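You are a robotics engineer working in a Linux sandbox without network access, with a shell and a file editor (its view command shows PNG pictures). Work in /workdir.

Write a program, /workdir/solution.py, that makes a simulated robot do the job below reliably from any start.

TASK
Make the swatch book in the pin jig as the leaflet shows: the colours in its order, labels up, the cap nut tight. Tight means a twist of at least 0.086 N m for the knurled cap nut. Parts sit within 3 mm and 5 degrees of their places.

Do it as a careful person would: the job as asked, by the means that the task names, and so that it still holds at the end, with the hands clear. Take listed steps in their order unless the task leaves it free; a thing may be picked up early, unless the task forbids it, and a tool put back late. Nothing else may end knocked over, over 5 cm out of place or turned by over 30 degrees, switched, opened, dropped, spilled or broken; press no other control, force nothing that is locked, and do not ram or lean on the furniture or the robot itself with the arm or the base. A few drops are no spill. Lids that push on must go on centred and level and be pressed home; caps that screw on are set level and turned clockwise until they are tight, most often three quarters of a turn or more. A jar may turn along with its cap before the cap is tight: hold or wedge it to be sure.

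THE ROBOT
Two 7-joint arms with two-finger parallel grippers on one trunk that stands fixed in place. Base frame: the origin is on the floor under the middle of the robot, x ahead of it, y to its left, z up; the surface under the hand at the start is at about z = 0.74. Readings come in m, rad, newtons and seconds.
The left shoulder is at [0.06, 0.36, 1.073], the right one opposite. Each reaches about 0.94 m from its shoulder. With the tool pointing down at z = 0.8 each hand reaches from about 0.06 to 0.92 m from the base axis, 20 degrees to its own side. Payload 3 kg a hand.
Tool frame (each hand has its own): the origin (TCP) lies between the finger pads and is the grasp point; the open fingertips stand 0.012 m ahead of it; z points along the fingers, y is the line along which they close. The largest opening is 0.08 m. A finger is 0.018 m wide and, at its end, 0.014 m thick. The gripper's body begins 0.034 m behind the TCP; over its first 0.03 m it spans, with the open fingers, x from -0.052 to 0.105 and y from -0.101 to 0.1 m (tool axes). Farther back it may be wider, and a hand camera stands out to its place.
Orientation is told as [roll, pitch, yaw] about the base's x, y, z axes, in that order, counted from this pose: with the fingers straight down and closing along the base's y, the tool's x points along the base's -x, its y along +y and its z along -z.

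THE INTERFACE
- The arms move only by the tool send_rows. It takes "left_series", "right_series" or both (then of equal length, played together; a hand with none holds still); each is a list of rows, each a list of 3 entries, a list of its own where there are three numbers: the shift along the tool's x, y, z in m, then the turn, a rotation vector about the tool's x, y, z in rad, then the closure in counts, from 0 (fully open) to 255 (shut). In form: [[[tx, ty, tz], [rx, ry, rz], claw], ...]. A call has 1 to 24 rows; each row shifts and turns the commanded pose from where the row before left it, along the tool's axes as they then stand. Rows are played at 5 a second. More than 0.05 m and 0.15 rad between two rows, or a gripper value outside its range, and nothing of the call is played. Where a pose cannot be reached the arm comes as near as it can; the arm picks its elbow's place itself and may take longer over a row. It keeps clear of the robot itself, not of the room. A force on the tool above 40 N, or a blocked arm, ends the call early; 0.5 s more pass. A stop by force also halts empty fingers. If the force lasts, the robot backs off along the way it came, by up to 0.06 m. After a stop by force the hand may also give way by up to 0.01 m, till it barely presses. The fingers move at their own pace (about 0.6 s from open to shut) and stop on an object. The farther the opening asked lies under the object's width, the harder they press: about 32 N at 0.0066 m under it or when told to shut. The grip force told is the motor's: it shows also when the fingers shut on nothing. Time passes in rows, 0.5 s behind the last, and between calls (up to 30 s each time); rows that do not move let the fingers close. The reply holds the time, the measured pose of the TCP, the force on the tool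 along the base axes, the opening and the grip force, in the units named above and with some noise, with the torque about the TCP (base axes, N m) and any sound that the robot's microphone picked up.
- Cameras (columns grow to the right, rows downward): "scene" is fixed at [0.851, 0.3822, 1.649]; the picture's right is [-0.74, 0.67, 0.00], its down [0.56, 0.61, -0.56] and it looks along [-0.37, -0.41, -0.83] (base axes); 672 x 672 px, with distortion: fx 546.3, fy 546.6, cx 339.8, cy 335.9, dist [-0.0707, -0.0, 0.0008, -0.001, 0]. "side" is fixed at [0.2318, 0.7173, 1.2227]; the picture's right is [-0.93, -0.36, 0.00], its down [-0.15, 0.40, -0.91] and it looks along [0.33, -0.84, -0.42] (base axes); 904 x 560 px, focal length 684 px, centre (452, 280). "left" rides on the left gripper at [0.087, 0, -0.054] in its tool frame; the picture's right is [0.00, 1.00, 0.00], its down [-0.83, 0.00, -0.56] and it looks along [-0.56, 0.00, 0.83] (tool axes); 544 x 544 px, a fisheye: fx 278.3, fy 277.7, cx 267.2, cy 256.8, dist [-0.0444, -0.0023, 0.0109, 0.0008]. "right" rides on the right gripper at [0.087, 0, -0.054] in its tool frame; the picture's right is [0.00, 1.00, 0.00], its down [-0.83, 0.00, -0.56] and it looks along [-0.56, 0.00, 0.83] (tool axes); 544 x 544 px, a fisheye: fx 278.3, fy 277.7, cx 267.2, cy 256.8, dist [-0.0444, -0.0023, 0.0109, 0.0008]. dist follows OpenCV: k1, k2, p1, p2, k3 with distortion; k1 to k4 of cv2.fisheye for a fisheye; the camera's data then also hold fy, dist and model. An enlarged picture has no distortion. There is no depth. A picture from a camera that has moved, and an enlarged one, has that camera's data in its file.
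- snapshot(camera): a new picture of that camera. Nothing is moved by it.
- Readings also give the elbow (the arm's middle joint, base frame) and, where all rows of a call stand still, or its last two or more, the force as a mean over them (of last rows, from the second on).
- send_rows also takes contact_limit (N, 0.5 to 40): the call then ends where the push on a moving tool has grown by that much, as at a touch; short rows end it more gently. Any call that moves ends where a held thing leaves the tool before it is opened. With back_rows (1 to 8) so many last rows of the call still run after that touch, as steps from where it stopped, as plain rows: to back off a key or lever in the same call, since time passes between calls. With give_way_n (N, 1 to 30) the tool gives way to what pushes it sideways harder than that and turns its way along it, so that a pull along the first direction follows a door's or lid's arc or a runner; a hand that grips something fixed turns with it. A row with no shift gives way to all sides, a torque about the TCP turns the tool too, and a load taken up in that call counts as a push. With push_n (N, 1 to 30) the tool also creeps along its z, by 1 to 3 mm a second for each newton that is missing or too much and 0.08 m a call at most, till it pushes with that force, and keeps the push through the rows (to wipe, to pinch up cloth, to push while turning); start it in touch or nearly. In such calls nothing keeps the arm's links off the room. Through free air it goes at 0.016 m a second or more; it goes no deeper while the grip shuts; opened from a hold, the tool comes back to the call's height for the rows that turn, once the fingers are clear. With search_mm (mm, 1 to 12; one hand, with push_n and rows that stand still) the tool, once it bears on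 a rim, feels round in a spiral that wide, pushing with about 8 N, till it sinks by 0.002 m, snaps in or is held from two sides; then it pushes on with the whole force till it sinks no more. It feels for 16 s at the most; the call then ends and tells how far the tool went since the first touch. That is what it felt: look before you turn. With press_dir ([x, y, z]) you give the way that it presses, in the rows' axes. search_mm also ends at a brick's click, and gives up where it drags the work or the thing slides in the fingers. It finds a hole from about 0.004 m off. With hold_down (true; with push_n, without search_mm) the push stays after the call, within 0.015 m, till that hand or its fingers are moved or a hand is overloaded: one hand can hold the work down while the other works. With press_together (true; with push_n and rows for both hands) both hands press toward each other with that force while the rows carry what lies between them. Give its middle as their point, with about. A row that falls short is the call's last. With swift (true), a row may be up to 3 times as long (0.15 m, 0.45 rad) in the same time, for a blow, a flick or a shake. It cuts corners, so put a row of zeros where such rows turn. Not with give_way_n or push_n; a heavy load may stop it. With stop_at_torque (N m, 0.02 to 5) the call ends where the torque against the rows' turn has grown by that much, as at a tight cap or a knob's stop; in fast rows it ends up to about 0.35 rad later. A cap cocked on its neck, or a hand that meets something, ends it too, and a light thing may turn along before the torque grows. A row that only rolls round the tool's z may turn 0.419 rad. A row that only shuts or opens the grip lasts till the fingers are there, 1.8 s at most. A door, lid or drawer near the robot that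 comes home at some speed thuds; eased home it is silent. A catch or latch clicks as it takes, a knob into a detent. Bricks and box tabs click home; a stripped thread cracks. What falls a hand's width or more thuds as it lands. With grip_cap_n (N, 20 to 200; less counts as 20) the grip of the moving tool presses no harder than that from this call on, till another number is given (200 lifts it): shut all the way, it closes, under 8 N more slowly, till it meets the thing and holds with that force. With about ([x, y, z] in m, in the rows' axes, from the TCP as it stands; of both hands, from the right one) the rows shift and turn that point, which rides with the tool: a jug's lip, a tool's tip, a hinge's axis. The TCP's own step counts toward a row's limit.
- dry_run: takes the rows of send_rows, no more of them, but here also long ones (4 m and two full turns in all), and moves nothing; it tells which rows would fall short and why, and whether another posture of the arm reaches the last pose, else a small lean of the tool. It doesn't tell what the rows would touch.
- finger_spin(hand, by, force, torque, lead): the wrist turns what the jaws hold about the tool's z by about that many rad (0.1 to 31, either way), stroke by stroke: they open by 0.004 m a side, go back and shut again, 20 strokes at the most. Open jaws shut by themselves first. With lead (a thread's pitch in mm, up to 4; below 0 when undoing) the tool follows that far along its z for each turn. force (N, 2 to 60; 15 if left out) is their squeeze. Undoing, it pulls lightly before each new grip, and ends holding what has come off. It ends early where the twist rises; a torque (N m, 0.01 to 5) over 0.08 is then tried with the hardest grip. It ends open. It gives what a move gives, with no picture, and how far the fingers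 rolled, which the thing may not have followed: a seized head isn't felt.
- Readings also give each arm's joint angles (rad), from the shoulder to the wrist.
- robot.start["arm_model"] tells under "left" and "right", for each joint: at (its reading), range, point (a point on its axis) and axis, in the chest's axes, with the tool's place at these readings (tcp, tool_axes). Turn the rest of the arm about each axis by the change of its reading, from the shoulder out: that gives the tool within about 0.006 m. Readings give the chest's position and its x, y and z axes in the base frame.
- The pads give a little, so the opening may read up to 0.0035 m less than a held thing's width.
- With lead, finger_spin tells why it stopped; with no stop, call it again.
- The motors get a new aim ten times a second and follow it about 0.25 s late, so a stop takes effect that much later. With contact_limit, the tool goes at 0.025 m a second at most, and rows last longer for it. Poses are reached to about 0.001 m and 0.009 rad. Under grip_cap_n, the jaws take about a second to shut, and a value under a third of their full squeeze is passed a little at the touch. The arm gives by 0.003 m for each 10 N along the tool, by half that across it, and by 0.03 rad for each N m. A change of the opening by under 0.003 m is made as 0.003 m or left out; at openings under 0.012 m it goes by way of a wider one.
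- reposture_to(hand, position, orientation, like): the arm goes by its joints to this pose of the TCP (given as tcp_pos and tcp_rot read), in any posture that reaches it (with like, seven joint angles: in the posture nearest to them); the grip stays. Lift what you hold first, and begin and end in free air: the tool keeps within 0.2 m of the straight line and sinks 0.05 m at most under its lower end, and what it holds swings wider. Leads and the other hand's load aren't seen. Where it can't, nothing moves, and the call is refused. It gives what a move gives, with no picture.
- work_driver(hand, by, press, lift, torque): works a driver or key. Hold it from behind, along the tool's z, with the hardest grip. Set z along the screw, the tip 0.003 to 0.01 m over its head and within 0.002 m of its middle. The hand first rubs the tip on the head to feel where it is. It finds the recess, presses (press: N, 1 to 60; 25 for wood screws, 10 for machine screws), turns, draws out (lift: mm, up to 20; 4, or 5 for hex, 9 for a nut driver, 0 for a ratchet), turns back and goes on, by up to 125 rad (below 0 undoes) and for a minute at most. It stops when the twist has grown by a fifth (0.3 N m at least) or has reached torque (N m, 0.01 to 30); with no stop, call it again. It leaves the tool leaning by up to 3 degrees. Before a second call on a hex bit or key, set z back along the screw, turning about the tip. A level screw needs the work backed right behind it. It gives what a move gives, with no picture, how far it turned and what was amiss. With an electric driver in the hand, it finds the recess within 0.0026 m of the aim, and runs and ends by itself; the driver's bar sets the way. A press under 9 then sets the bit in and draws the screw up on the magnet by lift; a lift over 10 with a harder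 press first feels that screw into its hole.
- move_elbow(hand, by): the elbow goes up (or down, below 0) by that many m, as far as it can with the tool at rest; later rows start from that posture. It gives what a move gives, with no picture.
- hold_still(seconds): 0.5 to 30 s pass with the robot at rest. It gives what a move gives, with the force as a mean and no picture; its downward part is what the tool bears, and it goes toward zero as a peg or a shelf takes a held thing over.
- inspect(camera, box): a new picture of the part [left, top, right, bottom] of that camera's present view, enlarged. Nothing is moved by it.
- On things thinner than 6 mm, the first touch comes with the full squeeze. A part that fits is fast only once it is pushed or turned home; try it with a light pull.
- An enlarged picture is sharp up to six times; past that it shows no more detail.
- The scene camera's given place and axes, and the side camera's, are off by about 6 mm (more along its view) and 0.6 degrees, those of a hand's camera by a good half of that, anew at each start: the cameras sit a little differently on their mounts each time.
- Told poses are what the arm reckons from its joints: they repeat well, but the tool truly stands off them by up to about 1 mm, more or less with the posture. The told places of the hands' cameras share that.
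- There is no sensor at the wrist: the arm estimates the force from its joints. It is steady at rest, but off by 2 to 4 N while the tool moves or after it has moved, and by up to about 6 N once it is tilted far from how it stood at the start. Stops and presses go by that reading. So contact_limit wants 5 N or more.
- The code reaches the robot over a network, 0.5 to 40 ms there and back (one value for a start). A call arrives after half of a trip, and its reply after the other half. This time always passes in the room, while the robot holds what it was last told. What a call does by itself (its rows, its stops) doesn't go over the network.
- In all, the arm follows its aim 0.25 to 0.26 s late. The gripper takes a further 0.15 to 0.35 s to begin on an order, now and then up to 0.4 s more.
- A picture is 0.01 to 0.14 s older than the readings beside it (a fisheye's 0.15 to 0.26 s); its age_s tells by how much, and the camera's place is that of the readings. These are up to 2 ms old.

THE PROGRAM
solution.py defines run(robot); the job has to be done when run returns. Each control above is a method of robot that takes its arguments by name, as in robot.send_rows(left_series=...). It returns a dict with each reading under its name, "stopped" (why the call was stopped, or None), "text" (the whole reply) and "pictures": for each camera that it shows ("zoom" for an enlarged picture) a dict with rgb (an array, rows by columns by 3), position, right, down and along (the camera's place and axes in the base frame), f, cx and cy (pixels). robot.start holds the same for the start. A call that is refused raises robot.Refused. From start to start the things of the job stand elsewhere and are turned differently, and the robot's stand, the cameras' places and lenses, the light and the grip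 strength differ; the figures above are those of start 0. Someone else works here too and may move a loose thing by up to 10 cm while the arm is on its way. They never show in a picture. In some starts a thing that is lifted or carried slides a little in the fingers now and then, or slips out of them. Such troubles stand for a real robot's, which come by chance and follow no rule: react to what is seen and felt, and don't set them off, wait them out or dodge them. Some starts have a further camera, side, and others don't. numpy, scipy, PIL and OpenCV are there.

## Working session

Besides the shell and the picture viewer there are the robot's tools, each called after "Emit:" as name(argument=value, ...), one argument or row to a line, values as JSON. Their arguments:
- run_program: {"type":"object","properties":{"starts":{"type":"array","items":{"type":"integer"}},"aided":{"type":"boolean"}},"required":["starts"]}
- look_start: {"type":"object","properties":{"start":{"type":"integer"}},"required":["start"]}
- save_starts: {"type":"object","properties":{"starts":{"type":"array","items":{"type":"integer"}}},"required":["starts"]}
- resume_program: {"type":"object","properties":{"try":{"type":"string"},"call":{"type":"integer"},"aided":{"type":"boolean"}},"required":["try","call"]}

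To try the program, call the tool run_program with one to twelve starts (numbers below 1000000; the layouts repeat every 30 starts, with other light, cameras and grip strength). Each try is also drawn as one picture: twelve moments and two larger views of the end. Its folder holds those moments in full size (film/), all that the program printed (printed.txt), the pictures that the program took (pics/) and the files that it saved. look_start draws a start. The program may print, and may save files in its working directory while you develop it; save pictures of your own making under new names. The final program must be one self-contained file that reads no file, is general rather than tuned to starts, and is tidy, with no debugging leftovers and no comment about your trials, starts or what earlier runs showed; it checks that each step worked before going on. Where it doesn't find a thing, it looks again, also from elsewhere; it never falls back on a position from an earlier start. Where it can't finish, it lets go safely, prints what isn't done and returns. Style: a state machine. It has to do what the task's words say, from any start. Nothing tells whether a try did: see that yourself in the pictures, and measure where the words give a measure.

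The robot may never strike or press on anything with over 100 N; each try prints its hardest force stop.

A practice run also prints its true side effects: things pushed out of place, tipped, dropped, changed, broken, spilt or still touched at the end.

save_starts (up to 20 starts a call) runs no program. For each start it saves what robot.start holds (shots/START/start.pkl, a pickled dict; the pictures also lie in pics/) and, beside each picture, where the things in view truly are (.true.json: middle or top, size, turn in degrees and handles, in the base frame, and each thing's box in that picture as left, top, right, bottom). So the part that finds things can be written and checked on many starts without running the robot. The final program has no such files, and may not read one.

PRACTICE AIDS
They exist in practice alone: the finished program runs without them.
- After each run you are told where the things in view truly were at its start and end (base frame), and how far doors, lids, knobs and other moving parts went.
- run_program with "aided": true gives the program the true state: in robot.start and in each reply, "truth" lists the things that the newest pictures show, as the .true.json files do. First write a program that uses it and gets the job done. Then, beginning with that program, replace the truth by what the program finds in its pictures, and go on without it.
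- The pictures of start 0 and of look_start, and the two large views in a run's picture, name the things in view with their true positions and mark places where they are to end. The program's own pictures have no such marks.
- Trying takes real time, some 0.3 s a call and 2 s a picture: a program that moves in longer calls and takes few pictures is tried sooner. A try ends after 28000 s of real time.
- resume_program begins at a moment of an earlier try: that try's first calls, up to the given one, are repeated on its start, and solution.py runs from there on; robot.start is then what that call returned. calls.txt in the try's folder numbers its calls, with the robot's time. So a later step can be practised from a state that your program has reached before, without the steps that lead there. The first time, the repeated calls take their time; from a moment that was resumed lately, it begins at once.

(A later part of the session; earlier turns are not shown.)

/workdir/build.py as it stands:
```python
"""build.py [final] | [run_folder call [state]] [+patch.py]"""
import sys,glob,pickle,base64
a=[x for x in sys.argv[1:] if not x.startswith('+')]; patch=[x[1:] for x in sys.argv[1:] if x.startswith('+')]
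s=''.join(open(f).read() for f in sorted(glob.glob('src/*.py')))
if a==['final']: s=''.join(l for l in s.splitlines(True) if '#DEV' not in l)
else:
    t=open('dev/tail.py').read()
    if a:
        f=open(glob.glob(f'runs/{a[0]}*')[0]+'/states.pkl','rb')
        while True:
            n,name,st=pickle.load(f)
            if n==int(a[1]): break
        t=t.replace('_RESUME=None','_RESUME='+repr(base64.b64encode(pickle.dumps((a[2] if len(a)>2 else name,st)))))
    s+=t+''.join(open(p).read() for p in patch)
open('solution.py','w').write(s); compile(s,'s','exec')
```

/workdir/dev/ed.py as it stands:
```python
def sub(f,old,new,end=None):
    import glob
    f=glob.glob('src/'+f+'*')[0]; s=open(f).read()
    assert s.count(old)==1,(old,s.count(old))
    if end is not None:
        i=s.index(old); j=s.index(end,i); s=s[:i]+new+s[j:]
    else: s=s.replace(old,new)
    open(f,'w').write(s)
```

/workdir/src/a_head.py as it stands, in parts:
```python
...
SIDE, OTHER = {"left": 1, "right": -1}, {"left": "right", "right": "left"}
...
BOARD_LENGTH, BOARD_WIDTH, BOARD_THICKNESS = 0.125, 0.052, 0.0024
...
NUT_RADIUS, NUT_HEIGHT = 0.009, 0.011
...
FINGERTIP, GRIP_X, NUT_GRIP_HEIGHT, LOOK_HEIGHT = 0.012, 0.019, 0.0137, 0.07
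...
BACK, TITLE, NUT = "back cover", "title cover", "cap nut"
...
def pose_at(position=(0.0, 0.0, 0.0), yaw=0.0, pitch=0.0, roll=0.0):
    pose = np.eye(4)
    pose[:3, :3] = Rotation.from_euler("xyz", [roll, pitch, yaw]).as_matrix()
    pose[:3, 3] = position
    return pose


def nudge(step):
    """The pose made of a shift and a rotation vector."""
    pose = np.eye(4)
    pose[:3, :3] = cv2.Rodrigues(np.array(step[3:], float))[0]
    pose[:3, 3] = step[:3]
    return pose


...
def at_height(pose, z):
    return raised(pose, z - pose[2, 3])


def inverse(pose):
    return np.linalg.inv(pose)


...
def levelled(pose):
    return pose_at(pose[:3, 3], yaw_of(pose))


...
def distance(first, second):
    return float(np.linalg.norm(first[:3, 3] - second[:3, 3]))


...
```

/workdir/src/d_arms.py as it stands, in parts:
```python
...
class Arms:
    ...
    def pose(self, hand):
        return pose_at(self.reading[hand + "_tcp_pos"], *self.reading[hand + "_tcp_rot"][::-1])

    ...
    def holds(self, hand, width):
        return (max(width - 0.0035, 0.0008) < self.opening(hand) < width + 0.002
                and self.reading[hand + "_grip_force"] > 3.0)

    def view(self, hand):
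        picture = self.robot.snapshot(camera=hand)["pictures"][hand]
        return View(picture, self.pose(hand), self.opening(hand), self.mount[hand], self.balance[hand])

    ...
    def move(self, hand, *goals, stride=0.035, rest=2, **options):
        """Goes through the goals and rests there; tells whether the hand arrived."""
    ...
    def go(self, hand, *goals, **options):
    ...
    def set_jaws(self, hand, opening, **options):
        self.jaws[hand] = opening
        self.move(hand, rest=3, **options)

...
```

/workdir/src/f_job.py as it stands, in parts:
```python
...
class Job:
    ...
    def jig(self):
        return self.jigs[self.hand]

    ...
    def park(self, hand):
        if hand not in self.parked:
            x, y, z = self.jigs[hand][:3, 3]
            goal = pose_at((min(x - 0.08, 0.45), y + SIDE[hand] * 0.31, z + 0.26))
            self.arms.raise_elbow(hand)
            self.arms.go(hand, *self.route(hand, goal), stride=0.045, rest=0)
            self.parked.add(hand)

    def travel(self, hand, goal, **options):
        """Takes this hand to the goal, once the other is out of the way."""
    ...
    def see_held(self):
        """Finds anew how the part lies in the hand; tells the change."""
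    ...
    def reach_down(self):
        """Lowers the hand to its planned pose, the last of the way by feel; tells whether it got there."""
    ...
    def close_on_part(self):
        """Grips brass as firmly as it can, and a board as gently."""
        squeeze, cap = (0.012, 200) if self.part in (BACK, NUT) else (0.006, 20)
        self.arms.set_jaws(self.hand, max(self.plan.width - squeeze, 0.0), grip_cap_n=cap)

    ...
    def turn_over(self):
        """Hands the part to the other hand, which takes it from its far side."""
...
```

```bash
cd /workdir && cat > tt.sh <<'E'
# tt.sh run from to [width]
sed -n "/^$2 /,/^$3 /p" runs/$1/trace.txt | grep -v "snap\|insp" | sed -E "s/ t=[0-9.]+//; s/, /,/g; s/; the commanded pose.*//; s/ \['(cap nut|[a-z ]+)'\]//" | cut -c1-${4:-260}
E
sh tt.sh 035_start108 3 62 300
```

```text
  # see_nut [0.5,0.8,-0.1] rpy[-0.2,0.3,-0.0] 0.42
  # find_nuts []
  # find_nuts []
  # find_nuts [[483.0,-113.6,745.5],[515.8,-113.7,745.5]]
4 send r  p=[587.8,-340.3,967.6] r=[-0.002,0.004,0.002] w=0.0325 g=0.1 F=[-0.4,-1.5,-0.8] q=[0.4,0.1,-0.3,2.3,0.0,0.8,0.0]
  # find_nuts [[551.4,-127.4,794.7],[828.1,-65.6,794.7],[716.7,-68.8,794.7]]
  # see_nut [1.5,-1.6,-0.0] rpy[-0.1,0.1,-0.0] 0.25
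  # find_nuts [[559.6,-94.8,759.5]]
  # find_nuts [[561.0,-89.2,753.5]]
  # find_nuts [[562.9,-81.7,745.5]]
7 send r  p=[397.5,-270.7,967.7] r=[0.0,0.0,0.002] w=0.0325 g=0.0 F=[-0.2,-2.4,0.7] q=[0.5,-0.5,-0.2,2.8,-0.1,0.8,0.4]
  # find_nuts [[554.0,-126.9,794.7]]
  # see_nut [-0.6,0.3,-0.1] rpy[-0.2,0.1,-0.0] 0.83
  # == approach
  # plan [25.5,-6.0,41.1] rpy[0.0,0.0,-0.1] right [0.0,0.0,13.5] rpy[0.0,0.0,0.0] 2.0 None
10 send r  p=[553.1,-126.3,873.0] r=[-0.002,0.0,0.002] w=0.0325 g=0.0 F=[0.5,-1.2,-0.4] q=[0.6,0.3,-0.1,2.2,0.1,0.6,0.4]
  # find_nuts [[553.9,-128.5,794.7]]
  # see_nut [-0.5,0.1,0.1] rpy[-0.3,0.1,-0.0] 0.96
  # plan [25.5,-7.7,41.3] rpy[0.0,0.0,-0.1] right [0.0,0.0,13.5] rpy[0.0,0.0,0.0] 1.9 None
  # shows_bore 1.12
  # == pick
14 send r  p=[553.5,-128.4,853.3] r=[-0.002,0.0,0.002] w=0.0325 g=0.0 F=[1.1,-1.0,-1.1] q=[0.6,0.3,-0.1,2.2,0.1,0.6,0.4]
15 send r {'contact_limit': 7} p=[553.7,-128.2,803.8] r=[-0.002,0.0,0.002] w=0.0325 g=0.0 F=[0.8,-1.9,0.2] q=[0.6,0.5,-0.1,2.2,0.1,0.5,0.4]
16 send r {'grip_cap_n': 200} p=[553.7,-128.2,803.7] r=[-0.002,0.0,0.002] w=0.0173 g=21.4 F=[0.7,-2.1,0.3] q=[0.6,0.5,-0.1,2.2,0.1,0.5,0.4]
17 send r  p=[553.2,-127.8,824.1] r=[-0.002,0.0,0.0] w=0.0173 g=21.2 F=[1.7,-0.8,-1.4] q=[0.6,0.4,-0.1,2.2,0.1,0.5,0.4]
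  # == carry
  # == turn_over
18 send r  p=[459.1,-89.3,998.0] r=[0.007,0.004,-1.569] w=0.0173 g=20.8 F=[1.4,-2.1,-1.1] q=[2.2,0.7,-1.7,2.3,0.8,1.1,1.6]
19 send r  p=[459.6,-89.5,997.6] r=[-2.339,1.567,2.37] w=0.0173 g=21.6 F=[2.2,-3.2,-2.4] q=[2.3,-0.2,-2.2,2.6,1.7,1.4,0.5]
  # see_nut [-1.3,0.9,2.4] rpy[-0.2,-3.0,0.0] 1.00
22 send l  p=[461.5,-13.7,995.5] r=[-1.62,-0.004,-0.004] w=0.0323 g=0.2 F=[-0.1,-1.6,-1.0] q=[0.9,0.2,-0.5,2.5,2.0,1.5,-1.1]
23 send l {'contact_limit': 10} p=[461.6,-73.6,997.8] r=[-1.62,-0.004,-0.004] w=0.0323 g=0.1 F=[0.9,-1.1,-1.3] q=[1.0,0.3,-0.4,2.4,2.1,1.4,-1.1]
24 send l {'grip_cap_n': 200} p=[461.3,-74.1,997.7] r=[-1.613,0.0,-0.003] w=0.018 g=20.5 F=[0.1,-2.3,-1.5] q=[1.0,0.3,-0.4,2.4,2.1,1.4,-1.1]
25 send r  p=[456.7,-87.8,997.6] r=[-0.766,1.571,-2.333] w=0.0301 g=0.0 F=[-4.3,-4.8,-0.3] q=[2.3,-0.2,-2.1,2.6,1.7,1.4,0.5]
26 send r  p=[452.1,-105.2,999.7] r=[-1.288,1.567,-2.824] w=0.0319 g=0.0 F=[1.3,-3.4,-1.4] q=[2.3,-0.2,-2.1,2.6,1.6,1.4,0.5] !! ['stops so far: 1,the hardest at 40 N','stopped in row 4 (right hand): the force on the tool passed its limit at 40 N (the readings are from after the stop) (hand on the ot
  # SETBACK the right hand did not get to where it was sent
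  # == recover
  # == put_down
27 send r  p=[446.4,-131.1,1003.0] r=[0.0,1.328,-1.269] w=0.0319 g=0.0 F=[2.0,-10.4,-2.5] q=[2.2,-0.1,-2.1,2.5,1.2,1.4,0.6] !! ['stops so far: 2,the hardest at 46 N','stopped in row 5 (left hand): the force on the tool passed its limit at 46 N (the readings are from after the stop) (hand on the othe
  # SETBACK the right hand did not get to where it was sent
  # == recover
  # == carry
  # == place_nut
28 send r  p=[441.3,-151.2,1005.4] r=[0.014,1.167,-1.058] w=0.0421 g=0.1 F=[1.2,-3.7,-2.5] q=[2.2,-0.1,-2.1,2.4,1.0,1.4,0.7] !! ['stops so far: 3,the hardest at 46 N','stopped in row 5 (left hand): the force on the tool passed its limit at 40 N (the readings are from after the stop) (hand on the oth
  # SETBACK the right hand did not get to where it was sent
  # == recover
  # == put_down
29 send r  p=[447.1,-429.9,1007.1] r=[0.007,-0.002,0.004] w=0.0319 g=0.0 F=[1.0,-0.4,-1.7] q=[2.3,0.5,-2.5,2.6,0.4,0.9,-0.5] !! ['stops so far: 3,the hardest at 46 N']
30 send l  p=[528.5,-177.6,828.6] r=[-0.026,-0.005,-0.055] w=0.0169 g=20.9 F=[-0.7,0.3,0.5] q=[1.4,1.0,-0.7,1.5,0.7,0.9,0.4] !! ['stops so far: 3,the hardest at 46 N']
  # SETBACK the left hand did not get to where it was sent
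  # == recover
  # == carry
  # == place_nut
31 send l  p=[576.0,-119.8,825.8] r=[0.002,0.002,0.003] w=0.0169 g=20.8 F=[-0.6,-1.3,0.7] q=[1.3,1.0,-0.7,1.5,0.7,1.0,0.4] !! ['stops so far: 3,the hardest at 46 N']
  # see_nut [0.4,3.2,1.3] rpy[-10.6,2.1,-0.2] 0.88
  # == put_down
34 send l  p=[551.8,-119.1,825.7] r=[-0.114,0.183,-0.023] w=0.0169 g=20.9 F=[-0.2,-0.5,0.6] q=[1.2,0.9,-0.7,1.5,0.8,1.1,0.3] !! ['stops so far: 3,the hardest at 46 N']
35 send l {'contact_limit': 7} p=[552.0,-119.5,806.5] r=[-0.114,0.183,-0.023] w=0.0169 g=21.0 F=[-0.2,0.4,0.7] q=[1.2,0.9,-0.6,1.5,0.8,1.0,0.3] !! ['stops so far: 3,the hardest at 46 N']
36 send l  p=[551.9,-119.5,806.5] r=[-0.114,0.183,-0.023] w=0.0319 g=0.1 F=[-0.3,0.4,0.8] q=[1.2,0.9,-0.6,1.5,0.8,1.0,0.3] !! ['stops so far: 3,the hardest at 46 N']
37 send l  p=[552.7,-119.4,826.4] r=[-0.114,0.183,-0.023] w=0.0319 g=0.0 F=[-0.3,-0.4,-0.7] q=[1.2,0.9,-0.6,1.5,0.8,1.1,0.3] !! ['stops so far: 3,the hardest at 46 N']
  # == approach
38 move l {'by': 0.3} p=[552.3,-119.3,826.6] r=[-0.112,0.183,-0.023] w=0.0319 g=0.1 F=[-0.8,-0.8,0.5] q=[0.8,0.8,-0.1,1.6,0.4,0.9,0.5] !! ['left hand out of reach,approached as far as the arm can: row 1','stops so far: 3,the hardest at 46 N']
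39 send l  p=[449.0,191.1,1007.7] r=[-0.002,0.0,0.002] w=0.0319 g=0.0 F=[-0.4,-1.5,0.3] q=[0.8,-0.3,-0.3,2.6,-0.1,0.9,0.5] !! ['stops so far: 3,the hardest at 46 N']
40 move r {'by': 0.3} p=[447.2,-430.2,1006.3] r=[0.005,0.0,0.0] w=0.0319 g=0.1 F=[1.1,-0.7,-2.3] q=[2.4,0.5,-2.5,2.6,0.3,0.9,-0.4] !! ['right hand out of reach,approached as far as the arm can: row 1','stops so far: 3,the hardest at 46 N']
41 send r  p=[427.7,-120.0,948.6] r=[0.003,0.0,0.0] w=0.0319 g=0.1 F=[0.9,-2.1,-0.8] q=[2.4,0.4,-1.8,2.5,0.6,0.8,0.1] !! ['stops so far: 3,the hardest at 46 N']
42 repo r {'position': [0.4277,-0.12,0.9486],'orientation': [0.003,0.0,0.0],'like': [0.62,0.368,-0.155,2.244,0.108,0.539,0.38]} p=[427.5,-120.3,948.4] r=[0.005,0.004,0.0] w=0.0319 g=0.1 F=[0.9,-0.6,-2.0] q=[0.6,-0.1,0.0,2.6,0.0,0.7,0.6] !! ['stops so far: 3,the hardest at 46 N']
  # plan [18.5,0.0,41.2] rpy[0.0,0.0,-0.0] right [0.0,0.0,13.5] rpy[0.0,0.0,0.0] 2.0 None
43 send r  p=[547.0,-121.0,873.1] r=[-0.002,-0.002,0.002] w=0.0319 g=0.0 F=[-0.1,-0.6,-0.2] q=[0.5,0.3,-0.0,2.3,0.0,0.6,0.4] !! ['stops so far: 3,the hardest at 46 N']
  # find_nuts [[546.6,-120.6,794.7]]
  # see_nut [-0.5,0.1,-0.1] rpy[-0.1,0.0,0.0] 1.00
  # plan [18.2,0.1,41.1] rpy[0.0,0.0,-0.1] right [0.0,0.0,13.5] rpy[0.0,0.0,0.0] 2.0 None
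  # shows_bore -0.00
  # == pick
47 send r  p=[546.5,-120.9,853.2] r=[-0.002,-0.002,0.002] w=0.0319 g=0.0 F=[0.4,-1.2,-0.6] q=[0.5,0.3,-0.0,2.3,0.0,0.6,0.4] !! ['stops so far: 3,the hardest at 46 N']
48 send r {'contact_limit': 7} p=[546.9,-120.3,804.2] r=[-0.002,-0.002,0.002] w=0.0319 g=0.1 F=[1.0,-1.1,0.0] q=[0.5,0.5,-0.0,2.2,0.0,0.4,0.4] !! ['stops so far: 3,the hardest at 46 N']
49 send r {'grip_cap_n': 200} p=[546.9,-120.4,804.1] r=[-0.002,-0.002,0.002] w=0.0169 g=21.4 F=[0.9,-1.2,-0.1] q=[0.5,0.5,-0.0,2.2,0.0,0.4,0.4] !! ['stops so far: 3,the hardest at 46 N']
50 send r  p=[546.5,-120.4,824.4] r=[-0.002,-0.002,0.002] w=0.0169 g=21.8 F=[-0.1,-1.0,-1.4] q=[0.5,0.4,-0.0,2.2,0.0,0.5,0.4] !! ['stops so far: 3,the hardest at 46 N']
  # == carry
  # == place_nut
51 send r  p=[577.7,-120.3,827.5] r=[-0.002,-0.003,0.002] w=0.0169 g=21.1 F=[-0.3,-1.3,-0.8] q=[0.5,0.5,-0.0,2.1,0.0,0.5,0.4] !! ['stops so far: 3,the hardest at 46 N']
  # see_nut [0.2,0.9,0.2] rpy[0.7,-0.1,-0.0] 1.00
54 send r  p=[577.4,-121.3,815.7] r=[-0.002,-0.002,0.002] w=0.0169 g=21.0 F=[0.5,-0.2,-0.5] q=[0.5,0.5,-0.0,2.1,0.0,0.5,0.4] !! ['stops so far: 3,the hardest at 46 N']
55 send r {'search_mm': 4,'push_n': 6,'press_dir': [0.001999998666666921,0.0019999946666709265,0.9999960000053331]} p=[578.4,-118.5,809.8] r=[-0.007,-0.004,-0.008] w=0.0169 g=21.5 F=[1.3,-1.9,-0.6] q=[0.5,0.5,-0.0,2.1,0.0,0.5,0.4] !! ['the right tool went since the first touch: [0.0006,0.0026,-0.001
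56 send r  p=[578.3,-118.6,809.8] r=[-0.007,-0.004,-0.008] w=0.0319 g=0.1 F=[1.6,-1.4,-1.1] q=[0.5,0.5,-0.0,2.1,0.0,0.5,0.4] !! ['stops so far: 3,the hardest at 46 N']
57 send r  p=[578.4,-118.6,830.4] r=[-0.007,-0.004,-0.008] w=0.0319 g=0.0 F=[0.6,-0.8,-2.2] q=[0.5,0.5,-0.0,2.1,0.0,0.6,0.4] !! ['stops so far: 3,the hardest at 46 N']
  # == screw_down
58 send r  p=[547.1,-120.3,843.5] r=[-0.002,0.004,0.0] w=0.0319 g=0.1 F=[1.6,-0.9,-0.5] q=[0.5,0.4,-0.0,2.2,0.0,0.5,0.4] !! ['stops so far: 3,the hardest at 46 N']
  # fit_outline jig d=[-0.1,-0.0,0.7] rpy[-0.0,-0.0,-0.0] s=0.83
  # see_nut [0.4,1.3,4.1] rpy[-0.1,0.1,-0.0] 0.90
61 send r  p=[577.1,-119.3,834.0] r=[-0.001,0.0,1.201] w=0.0319 g=0.1 F=[0.6,-2.1,0.4] q=[0.2,0.4,0.2,2.1,-0.2,0.6,-0.7] !! ['stops so far: 3,the hardest at 46 N']
62 send r  p=[577.0,-119.3,808.8] r=[-0.001,0.0,1.201] w=0.0319 g=0.0 F=[1.2,-0.7,-1.0] q=[0.3,0.5,0.2,2.1,-0.2,0.5,-0.6] !! ['stops so far: 3,the hardest at 46 N']
```

```bash
cd /workdir && python - <<'E'
import sys
sys.path.insert(0,'dev')
from ed import sub
sub('f','''    def turn_over(self):''','''    def turn_over(self):
        """Hands the part to the other hand, which meets it from the far side: the nut tip to tip, a board beside."""
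        giver, taker, arms, away = self.hand, OTHER[self.hand], self.arms, pose_at((0.0, 0.0, 0.06))
        meeting = pose_at((0.5, self.jig[1, 3] + 0.05, self.jig[2, 3] + 0.25), roll=-SIDE[giver] * np.pi / 2)
        self.travel(giver, levelled(meeting))
        arms.go(giver, meeting)
        self.see_held()
        if self.part == NUT:
            grip = pose_at((0.0, 0.0, -2 * FINGERTIP - 0.0003), roll=np.pi)
        else:
            grip = self.held @ pose_at((np.copysign(0.024, self.held[0, 3]), 0.0, -0.007), roll=np.pi)
        upright = self.held @ pose_at((0.0, 0.0, NUT_HEIGHT if self.part == NUT else -BOARD_THICKNESS), roll=np.pi)
        goal, arms.jaws[taker] = arms.pose(giver) @ grip, self.plan.opening
        self.parked.clear()
        arms.go(taker, goal @ away @ away, goal @ away)
        if arms.move(taker, goal, stride=0.004, contact_limit=10):
            self.close_on_part(taker)
        if arms.holds(taker, self.plan.width):
            self.hand, self.held, self.overturned = taker, inverse(grip) @ upright, False
        free = OTHER[self.hand]
        arms.set_jaws(free, self.plan.opening)
        arms.go(free, arms.aim[free] @ away @ away, stride=0.015)
        self.park(free)
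        arms.go(self.hand, levelled(arms.aim[self.hand]))
        return self.put_down

''','    # ------------------------------------------------------------ states: laying a board in')
sub('f','def close_on_part(self):','def close_on_part(self, hand):')
sub('f','self.arms.set_jaws(self.hand, max(self.plan.width - squeeze','self.arms.set_jaws(hand, max(self.plan.width - squeeze')
sub('f','            self.close_on_part()\n','            self.close_on_part(self.hand)\n')
sub('f','''        pose = self.sighted[self.part].pose
        if self.reach_down():''','''        pose = self.sighted[self.part].pose
        if self.part == NUT and self.overturned:
            self.plan.pose = at_height(self.plan.pose, NUT_HEIGHT + FINGERTIP - 0.004)
        if self.reach_down():''')
sub('f','return fit if fit.support > 0.5 else None','return fit if fit.support > (0.5 if distance(guess, view.pose) < 0.25 else 0.15) else None')
sub('d','''        self.aim[hand] = goal @ nudge(0.25 * drift) if arrived else pose
''','''        self.aim[hand] = goal @ nudge(0.25 * drift) if arrived else pose
        if self.reading["stopped"]:
            self.aim[OTHER[hand]] = self.pose(OTHER[hand])
''')
E
python dev/lint.py; python build.py 027_start108 346 search; sh tt.sh 035_start108 62 92 200 | grep "#\|fing" | sed 's/ r=.*!!//; s/{.*}//' | grep -v jig
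```

```text
unused ['str', 'bool'] long []
63 fing r  p=[576.1,-121.7,809.7] ['stops so far: 3,the h
  # see_nut [0.3,0.1,1.4] rpy[-0.2,0.4,-0.0] 0.98
75 fing r  p=[577.0,-121.1,807.0] ['stops so far: 3,the h
  # see_nut [0.7,0.2,-0.3] rpy[0.0,0.4,0.0] 0.96
81 fing r  p=[575.7,-120.6,803.6] ['stops so far: 3,the har
  # == tighten
  # see_nut [0.5,0.5,-2.0] rpy[-0.1,0.4,-0.0] 1.00
87 fing r  p=[576.8,-120.5,802.7] ['stops so far: 3,the hard
  # == check_nut
  # see_nut [0.7,0.2,-1.6] rpy[-0.0,0.5,-0.0] 0.98
  # == finish []
```

Emit:
resume_program(
  try="027_start108",
  call=346,
  aided=true,
)

```text
start 108: the program ran to its end; ended at 761 s after 73 calls; force stops 0; side effects: none; picture: runs/036_start108/film.png
truly, at the start (base frame, m): back cover middle [0.463, 0.097, 0.776], turned 71.0 degrees; sample board middle [0.407, 0.121, 0.755], turned -98.0 degrees; sample board middle [0.391, -0.406, 0.755], turned -93.0 degrees; sample board middle [0.547, -0.416, 0.755], turned -95.0 degrees; sample board middle [0.561, 0.098, 0.755], turned -97.0 degrees; sample board middle [0.402, -0.243, 0.755], turned -94.0 degrees; sample board middle [0.395, 0.04, 0.755], turned -99.0 degrees; sample board middle [0.552, -0.335, 0.755], turned -92.0 degrees; sample board middle [0.549, 0.017, 0.755], turned -99.0 degrees; sample board middle [0.419, 0.202, 0.755], turned -98.0 degrees; sample board middle [0.397, -0.325, 0.755], turned -93.0 degrees; sample board middle [0.573, 0.179, 0.755], turned -99.0 degrees; title cover middle [0.557, -0.253, 0.755], turned -94.0 degrees; knurled cap nut middle [0.444, -0.492, 0.746], turned 150.0 degrees; punched section middle [0.581, 0.33, 0.829], turned -90.0 degrees; drying rack middle [0.474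, -0.33, 0.747], turned -94.0 degrees
truly, at the end (base frame, m): back cover middle [0.528, -0.12, 0.777], turned -90.0 degrees; sample board middle [0.528, -0.12, 0.762], turned -90.0 degrees; sample board middle [0.527, -0.12, 0.764], turned -90.0 degrees; sample board middle [0.528, -0.12, 0.767], turned -90.0 degrees; sample board middle [0.527, -0.12, 0.769], turned -90.0 degrees; sample board middle [0.527, -0.12, 0.772], turned -90.0 degrees; sample board middle [0.528, -0.121, 0.774], turned -90.0 degrees; sample board middle [0.528, -0.121, 0.776], turned -90.0 degrees; sample board middle [0.528, -0.121, 0.779], turned -90.0 degrees; sample board middle [0.528, -0.12, 0.781], turned -90.0 degrees; sample board middle [0.527, -0.12, 0.784], turned -90.0 degrees; sample board middle [0.528, -0.12, 0.786], turned -90.0 degrees; title cover middle [0.528, -0.12, 0.789], turned -90.0 degrees; knurled cap nut middle [0.576, -0.12, 0.796], turned 15.0 degrees; back board middle [0.457, 0.33, 0.829], turned -90.0 degrees; punched section middle [0.395, 0.33, 0.829], turned -90.0 degrees
truly, parts that move: stitcher flywheel turns from 0 (shut) to 360 (open) degrees: -0 at the start, -0 to -0 on the way, -0 at the end
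The swatch book is done.
```

```bash
cd /workdir && python dev/lint.py && wc -l src/*.py && cat src/a_head.py src/b_view.py
```

```text
unused ['bool', 'str'] long []
  137 src/a_head.py
  240 src/b_view.py
  253 src/c_find.py
  163 src/d_arms.py
  241 src/e_room.py
  528 src/f_job.py
 1562 total
"""Binds a swatch book: back cover into the pin jig, boards onto its post, cap nut tight.

Lengths are in m, angles in rad, poses are 4 x 4 matrices in the base frame.  A board's frame
lies in the middle of its upper face with x toward its hole (or post); the jig's frame lies in
the middle of its plate's upper face with x toward the post's end.
"""
import itertools
from contextlib import suppress
from dataclasses import dataclass
from functools import lru_cache, partial

import cv2
import numpy as np
from scipy.optimize import linear_sum_assignment, linprog
from scipy.spatial.transform import Rotation

HANDS = ("left", "right")
SIDE, OTHER = {"left": 1, "right": -1}, {"left": "right", "right": "left"}
BENCH_Z, BENCH_FRONT = 0.74, -0.22
RACK_HEIGHT, RAIL_X, RAIL_WIDTH, RAIL_PER_BOARD = 0.014, 0.04, 0.011, 0.07
BOARD_LENGTH, BOARD_WIDTH, BOARD_THICKNESS = 0.125, 0.052, 0.0024
RACK_TOP = BENCH_Z + RACK_HEIGHT + BOARD_THICKNESS
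HOLE_X, POST_HEIGHT, POST_RADIUS = 0.0485, 0.037, 0.003
PLATE_LENGTH, PLATE_WIDTH, PLATE_THICKNESS = 0.163, 0.095, 0.008
BED_HEIGHT = 0.010
COVER_REST = (0.062, 0.092, -0.145, 0.0, 0.006)     # length, width, x, y and top in the jig's frame
PIN_X, PIN_Y, END_PIN_X, TALL_PIN_HEIGHT, SHORT_PIN_HEIGHT = 0.0465, 0.0307, 0.067, 0.049, 0.015
NUT_RADIUS, NUT_HEIGHT = 0.009, 0.011
NUT_PROFILE = ((0.00875, 0.0), (0.00875, 0.0093), (0.0075, 0.0099), (0.004, 0.0108))    # radii at heights
LEAFLET_HEIGHT, LEAFLET_WIDTH, LEAFLET_SLOPE = 0.297, 0.42, np.radians(60)

THREAD_PITCH, SNUG_TORQUE, TIGHT_TORQUES = 0.001, 0.07, (0.15, 0.13, 0.11)
FINGERTIP, GRIP_X, NUT_GRIP_HEIGHT, LOOK_HEIGHT = 0.012, 0.019, 0.0137, 0.07
LEANS = (0.0, -0.07, -0.14, -0.22)
NUT_LEANS = (0.0, -0.1, -0.2, -0.3, -0.38, 0.15, 0.3, 0.45)
LOOKOUTS = np.array([(-0.05, -0.27), (-0.05, 0.25), (-0.05, 0.0), (0.06, -0.22), (0.06, 0.18),
                     (-0.13, -0.15), (-0.13, 0.15)])
MOST_SETBACKS, MOST_LOOKS = 8, 8

# Colours as (log brightness against the bench, log red/green, log green/blue).
WOOD = np.array([0.0, 0.18, 0.27])
PLATE_BLUE = np.array([0.0, -0.16, -0.12])
PAPER = np.array([0.50, 0.01, 0.03])
BRASS = np.array([-0.25, 0.24, 0.85])
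BLACK = np.array([-0.45, 0.0, -0.01])
SWATCHES = {
    "grey": np.array([0.22, -0.01, -0.01]),
    "brown": np.array([-0.36, 0.30, 0.25]),
    "pink": np.array([0.32, 0.43, -0.16]),
    "purple": np.array([0.0, 0.39, -0.62]),
    "blue": np.array([0.0, -0.33, -0.51]),
    "teal": np.array([0.04, -0.87, -0.01]),
    "green": np.array([-0.26, -0.64, 0.72]),
    "yellow": np.array([0.30, 0.13, 1.18]),
    "orange": np.array([0.17, 0.55, 0.65]),
    "red": np.array([-0.21, 1.0, 0.03]),
    "white": np.array([0.73, 0.01, 0.05]),
}
BACK, TITLE, NUT = "back cover", "title cover", "cap nut"
COLOURS = {**SWATCHES, BACK: BLACK, TITLE: BLACK}


# ---------------------------------------------------------------- geometry

def pose_at(position=(0.0, 0.0, 0.0), yaw=0.0, pitch=0.0, roll=0.0):
    pose = np.eye(4)
    pose[:3, :3] = Rotation.from_euler("xyz", [roll, pitch, yaw]).as_matrix()
    pose[:3, 3] = position
    return pose


def nudge(step):
    """The pose made of a shift and a rotation vector."""
    pose = np.eye(4)
    pose[:3, :3] = cv2.Rodrigues(np.array(step[3:], float))[0]
    pose[:3, 3] = step[:3]
    return pose


def shifted(pose, shift):
    moved = pose.copy()
    moved[:3, 3] += shift
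    return moved


def raised(pose, height):
    return shifted(pose, (0.0, 0.0, height))


def at_height(pose, z):
    return raised(pose, z - pose[2, 3])


def inverse(pose):
    return np.linalg.inv(pose)


def transform(pose, points):
    return np.asarray(points, float) @ pose[:3, :3].T + pose[:3, 3]


def yaw_of(pose):
    return float(np.arctan2(pose[1, 0] - pose[0, 1], pose[0, 0] + pose[1, 1]))


def tilt_of(pose):
    return float(np.arccos(np.clip(pose[2, 2], -1.0, 1.0)))


def levelled(pose):
    return pose_at(pose[:3, 3], yaw_of(pose))


def turn_between(first, second):
    return Rotation.from_matrix(first[:3, :3].T @ second[:3, :3]).as_rotvec()


def distance(first, second):
    return float(np.linalg.norm(first[:3, 3] - second[:3, 3]))


def grid(xs, ys, z=0.0):
    x, y = np.meshgrid(xs, ys, indexing="ij")
    return np.stack([x, y, np.full_like(x, z)], axis=-1)


def minimise(residuals, start, spreads, scale, rounds=4):
    """Robust Gauss-Newton fit; `spreads` tell how far each unknown is expected to stray from 0."""
    x = np.array(start, float)
    prior = np.diag(1.0 / np.square(spreads))
    for _ in range(rounds):
        misses = residuals(x)
        slopes = np.stack([(residuals(x + 1e-5 * e) - misses) / 1e-5 for e in np.eye(len(x))], 1)
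        weighted = slopes.T / (1.0 + (misses / scale) ** 2) / scale ** 2
        x -= np.linalg.solve(weighted @ slopes + prior, weighted @ misses + prior @ x)
    return x


# ---------------------------------------------------------------- pictures

def log_colour(rgb):
    logs = np.log(rgb + 12.0)
    red, green, blue = logs[..., 0], logs[..., 1], logs[..., 2]
    return np.stack([logs.mean(-1), red - green, green - blue], axis=-1)


def colour_gap(seen, colour, shade=0.45):
    """How unlike two colours are (1 is a usual spread); hue counts most, brightness least."""
    strength = np.hypot(colour[1], colour[2])
    along = colour[1:] / strength if strength > 1e-6 else np.array([1.0, 0.0])
    gap = seen - colour
    fading = (gap[..., 1] * along[0] + gap[..., 2] * along[1]) / (0.05 + 0.2 * strength)
    hue = (gap[..., 2] * along[0] - gap[..., 1] * along[1]) / (0.045 + 0.06 * strength ** 2)
    return np.sqrt(fading ** 2 + hue ** 2 + (gap[..., 0] / shade) ** 2)


def likeness(seen, colour, shade=0.45):
    """From 0 to 1: near this colour, and nearer to it than to the bench's wood."""
    gap = colour_gap(seen, colour, shade)
    lead = colour_gap(seen, WOOD, 1.0) - colour_gap(seen, colour, 1.0)
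    return np.clip(0.5 + lead, 0.0, 1.0) / (1.0 + (gap / 1.7) ** 4)


def look_up(image, pixels):
    flat = np.asarray(pixels, np.float32).reshape(-1, 2)
    rows = np.resize(flat, (-(-len(flat) // 512), 512, 2))
    values = cv2.remap(image, rows, None, cv2.INTER_LINEAR, borderMode=cv2.BORDER_CONSTANT)
    return values.reshape(-1, *image.shape[2:])[:len(flat)].reshape(
        *pixels.shape[:-1], *image.shape[2:])


def camera_pose(picture):
    pose = pose_at(picture["position"])
    axes = np.column_stack([picture["right"], picture["down"], picture["along"]])
    pose[:3, :3] = Rotation.from_matrix(axes).as_matrix()
    return pose


class View:
    """A picture from a hand's camera, with its colours balanced on the bench's wood."""

    def __init__(self, picture, hand_pose, opening, mount, balance=None):
        self.picture = picture
        self.hand_pose = hand_pose
        self.pose = hand_pose @ mount
        self.rgb = cv2.GaussianBlur(np.asarray(picture["rgb"], np.float32), (0, 0), 0.7)
        self.open = self._open_part(opening)
        self.colour = log_colour(self.rgb)
        self.balance = self._bench_balance() if balance is None else balance
        self.colour -= self.balance.astype(np.float32)

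    def project(self, points, pose=None):
        pose = self.pose if pose is None else pose
        local = (np.asarray(points, float) - pose[:3, 3]) @ pose[:3, :3]
        radius = np.hypot(local[..., 0], local[..., 1]) + 1e-12
        angle = np.minimum(np.arctan2(radius, local[..., 2]), 1.5)
        lens = self.picture
        bent = angle * np.polyval([*lens["dist"][::-1], 1.0], angle ** 2) / radius
        return np.stack([lens["f"] * local[..., 0] * bent + lens["cx"],
                         lens["fy"] * local[..., 1] * bent + lens["cy"]], axis=-1)

    def sample(self, points):
        """The colours at these points, and which of the points are in view."""
        pixels = self.project(points)
        return look_up(self.colour, pixels), look_up(self.open, pixels) > 0.99

    def median(self, points):
        colours, seen = self.sample(points)
        return np.median(colours[seen], axis=0) if seen.mean() > 0.3 else None

    def _open_part(self, opening):
        """The pixels that show neither the lens's rim nor the hand itself."""
        mask = np.zeros(self.rgb.shape[:2], np.uint8)
        lens = self.picture
        cv2.circle(mask, (round(lens["cx"]), round(lens["cy"])), round(1.02 * lens["f"]), 1, -1)
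        rim = self.project(transform(self.hand_pose, grid([0.0], np.linspace(-0.2, 0.2, 41), 0.035)[0]))
        cv2.fillPoly(mask, [np.int32([*rim, (rim[-1, 0], 9999), (rim[0, 0], 9999)])], 0)
        for side in (-1, 1):
            finger = [(x, side * (opening / 2 + out), z) for x in (-0.01, 0.01)
                      for out, z in ((0, -0.013), (0.016, -0.013), (0, 0.012), (0.03, 0.04), (0.01, 0.04))]
            hull = cv2.convexHull(np.int32(self.project(transform(self.hand_pose, finger))))
            cv2.fillConvexPoly(mask, hull, 0)
        mask = cv2.erode(mask, np.ones((9, 9)), borderType=cv2.BORDER_CONSTANT, borderValue=0)
        return mask.astype(np.float32)

    def _bench_balance(self):
        x, y = self.pose[:2, 3]
        colours, seen = self.sample(grid(x + np.arange(0.0, 0.35, 0.004),
                                         y + np.arange(-0.25, 0.25, 0.004), BENCH_Z))
        colours, wood = colours[seen], WOOD
        for width in (0.2, 0.15, 0.1, 0.1):
            wood = np.median(colours[np.hypot(*(colours - wood)[:, 1:].T) < width], axis=0)
        return wood - WOOD


class CloseUp:
    """An enlarged part of a hand camera's picture, which has no distortion."""

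    def __init__(self, picture, view):
        self.picture, self.pose = picture, view.pose
        rgb = cv2.GaussianBlur(np.asarray(picture["rgb"], np.float32), (0, 0), 1.0)
        self.colour = log_colour(rgb) - view.balance.astype(np.float32)

    def project(self, points):
        local = (np.asarray(points, float) - self.pose[:3, 3]) @ self.pose[:3, :3]
        return self.picture["f"] * local[..., :2] / local[..., 2:] + (self.picture["cx"], self.picture["cy"])


class Outline:
    """Points and outward normals round the upper face of a flat thing, and points within it."""

    def __init__(self, length, width, thickness, corner, pitch, inset):
        self.length, self.width, self.thickness = length, width, thickness
        points, normals = [], []
        for normal in np.array([(1.0, 0, 0), (-1.0, 0, 0), (0, 1.0, 0), (0, -1.0, 0)]):
            out, span = (length, width) if normal[0] else (width, length)
            reach = span / 2 - corner
            for along in np.linspace(-reach, reach, round(2 * reach / pitch) + 1):
                points.append(normal * out / 2 + np.cross((0, 0, 1), normal) * along)
                normals.append(normal)
        self.points, self.normals = np.array(points), np.array(normals)
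        self.within = self.points - inset * self.normals

    def silhouette(self, view, pose):
        """The outline's points as the camera sees them, their pixels and their normals there."""
        camera = transform(inverse(pose), view.pose[:3, 3])
        side_seen = np.sum((camera - self.points) * self.normals, axis=1) > 0
        points = self.points - np.outer(side_seen, (0, 0, self.thickness))
        pixels = view.project(transform(pose, points))
        tangents = view.project(transform(pose, points + 1e-4 * np.cross((0, 0, 1), self.normals))) - pixels
        tangents /= np.linalg.norm(tangents, axis=1, keepdims=True) + 1e-12
        return points, pixels, np.stack([-tangents[:, 1], tangents[:, 0]], axis=1)


BOARD = Outline(BOARD_LENGTH, BOARD_WIDTH, BOARD_THICKNESS, 0.005, 0.0025, 0.003)
PLATE = Outline(PLATE_LENGTH, PLATE_WIDTH, PLATE_THICKNESS, 0.003, 0.003, 0.005)
LEAFLET = Outline(LEAFLET_HEIGHT, LEAFLET_WIDTH, 0.0, 0.01, 0.01, 0.006)


@dataclass
class Edges:
    """Where a picture shows the points of an outline."""
    view: View
    points: np.ndarray
    pixels: np.ndarray
    normals: np.ndarray
    sides: np.ndarray
    in_view: int

    def misses(self, pose, camera=None):
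        placed = self.view.project(transform(pose, self.points), camera)
        return np.sum((placed - self.pixels) * self.normals, axis=1)


@dataclass
class Fit:
    """A fitted pose, the share of its outline that the picture bears out, and its colour."""
    pose: np.ndarray
    support: float
    colour: np.ndarray


def trace_edges(view, outline, pose, colour, reach):
    """Searches across the outline, `reach` pixels each way, for where the colour ends."""
    points, pixels, normals = outline.silhouette(view, pose)
    steps = np.arange(-reach - 4.0, reach + 5.0)
    lines = pixels[:, None] + steps[None, :, None] * normals[:, None]
    tangents = np.stack([normals[:, 1], -normals[:, 0]], axis=1)[:, None]
    rgb = np.mean([look_up(view.rgb, lines + k * tangents) for k in (-2, -1, 0, 1, 2)], axis=0)
    seen = log_colour(rgb) - view.balance
    member = likeness(seen, colour)
    inner = (member[:, 1:-7] + member[:, 2:-6]) / 2
    outer = (member[:, 6:-2] + member[:, 7:-1]) / 2
    slope = np.linalg.norm(np.gradient(rgb, axis=1), axis=2)
    change = np.linalg.norm((seen[:, 5:-3] - seen[:, 3:-5]) * (0.6, 1.0, 1.0), axis=2)
    score = (inner - 0.85 * outer) * np.sqrt(change)
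    best = np.argmax(score * (1.0 - 0.3 * (steps[4:-4] / reach) ** 2), axis=1)
    rows = np.arange(len(best))
    peak = best + 3 + np.argmax([slope[rows, best + 3 + k] for k in range(3)], axis=0)
    before, top, after = (slope[rows, peak + k] for k in (-1, 0, 1))
    fraction = np.clip((after - before) / np.maximum(2 * (2 * top - before - after), 1e-6), -0.7, 0.7)
    found = pixels + (steps[peak] + fraction)[:, None] * normals
    in_view = look_up(view.open, pixels) > 0.99
    good = in_view & (score[rows, best] > 0.04) & (change[rows, best] > 0.05)
    # Where a side face shows, it is uncertain which of its two edges was found.
    side_face = np.linalg.norm(pixels - view.project(transform(pose, outline.points)), axis=1)
    normals = normals / (1.0 + side_face[:, None])
    return Edges(view, points[good], found[good], normals[good], outline.normals[good], int(in_view.sum()))


def fit_outline(view, outline, guess, colour, spreads, reaches=(12, 8, 4, 3), pivot=None):
    """Moves the guess until the outline lies on the picture's edges.

    A thing that turns about a known pivot need not show its ends as well as its sides.
    """
    frame = guess if pivot is None else pivot
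    step, pose, offset = np.zeros(6), guess, inverse(frame) @ guess
    for reach in reaches:
        colours, seen = view.sample(transform(pose, outline.within))
        alike = seen & (colour_gap(colours, colour) < 2.5)
        if alike.sum() >= 10:
            colour = np.median(colours[alike], axis=0)
        edges = trace_edges(view, outline, pose, colour, reach)
        if len(edges.points) < 12:
            return Fit(pose, 0.0, colour)
        step = minimise(lambda x: edges.misses(frame @ nudge(x) @ offset), step, spreads, reach / 5)
        pose = frame @ nudge(step) @ offset
    close = np.abs(edges.misses(pose)) < 1.0
    pinned = pivot is not None or np.abs(edges.sides[close, :2]).sum(axis=0).min() >= 6
    support = close.sum() / max(edges.in_view, 0.6 * len(outline.points))
    return Fit(pose, float(support * pinned), colour)


def match_rectangles(view, outline, member, z, centre, extent, count, cell=0.002):
    """The level poses at which a rectangle best covers what `member` picks out of the colours."""
    size = 2 * round(extent / cell) + 1
    offsets = (np.arange(size) - size // 2) * cell
    places, yaws = grid(centre[0] + offsets, centre[1] + offsets, z), np.radians(np.arange(-90, 90, 4))
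    colours, seen = view.sample(places)
    picked = np.where(seen, member(colours), 0.0).astype(np.float32)
    inner = np.array([round(side / cell) // 2 * 2 - 1 for side in (outline.width, outline.length)])
    outer, scores = inner + 10, np.zeros((len(yaws), size, size), np.float32)
    for index, yaw in enumerate(yaws):
        turn = cv2.getRotationMatrix2D((size // 2, size // 2), -np.degrees(yaw), 1.0)
        upright = cv2.warpAffine(picked, turn, (size, size))
        inside = cv2.blur(upright, tuple(inner.tolist()))
        whole = cv2.blur(upright, tuple(outer.tolist()))
        ring = (whole * outer.prod() - inside * inner.prod()) / (outer.prod() - inner.prod())
        scores[index] = cv2.warpAffine(inside - ring, turn, (size, size),
                                       flags=cv2.INTER_LINEAR | cv2.WARP_INVERSE_MAP)
    poses = []
    while len(poses) < count and scores.max() > 0.2:
        index, i, j = np.unravel_index(np.argmax(scores), scores.shape)
        poses.append(pose_at(places[i, j], yaws[index]))
        near = np.linalg.norm(places - places[i, j], axis=2) < 0.7 * outline.width
        scores[near & (np.abs(np.sin(yaws - yaws[index])) < 0.3)[:, None, None]] = 0.0
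    return poses
```

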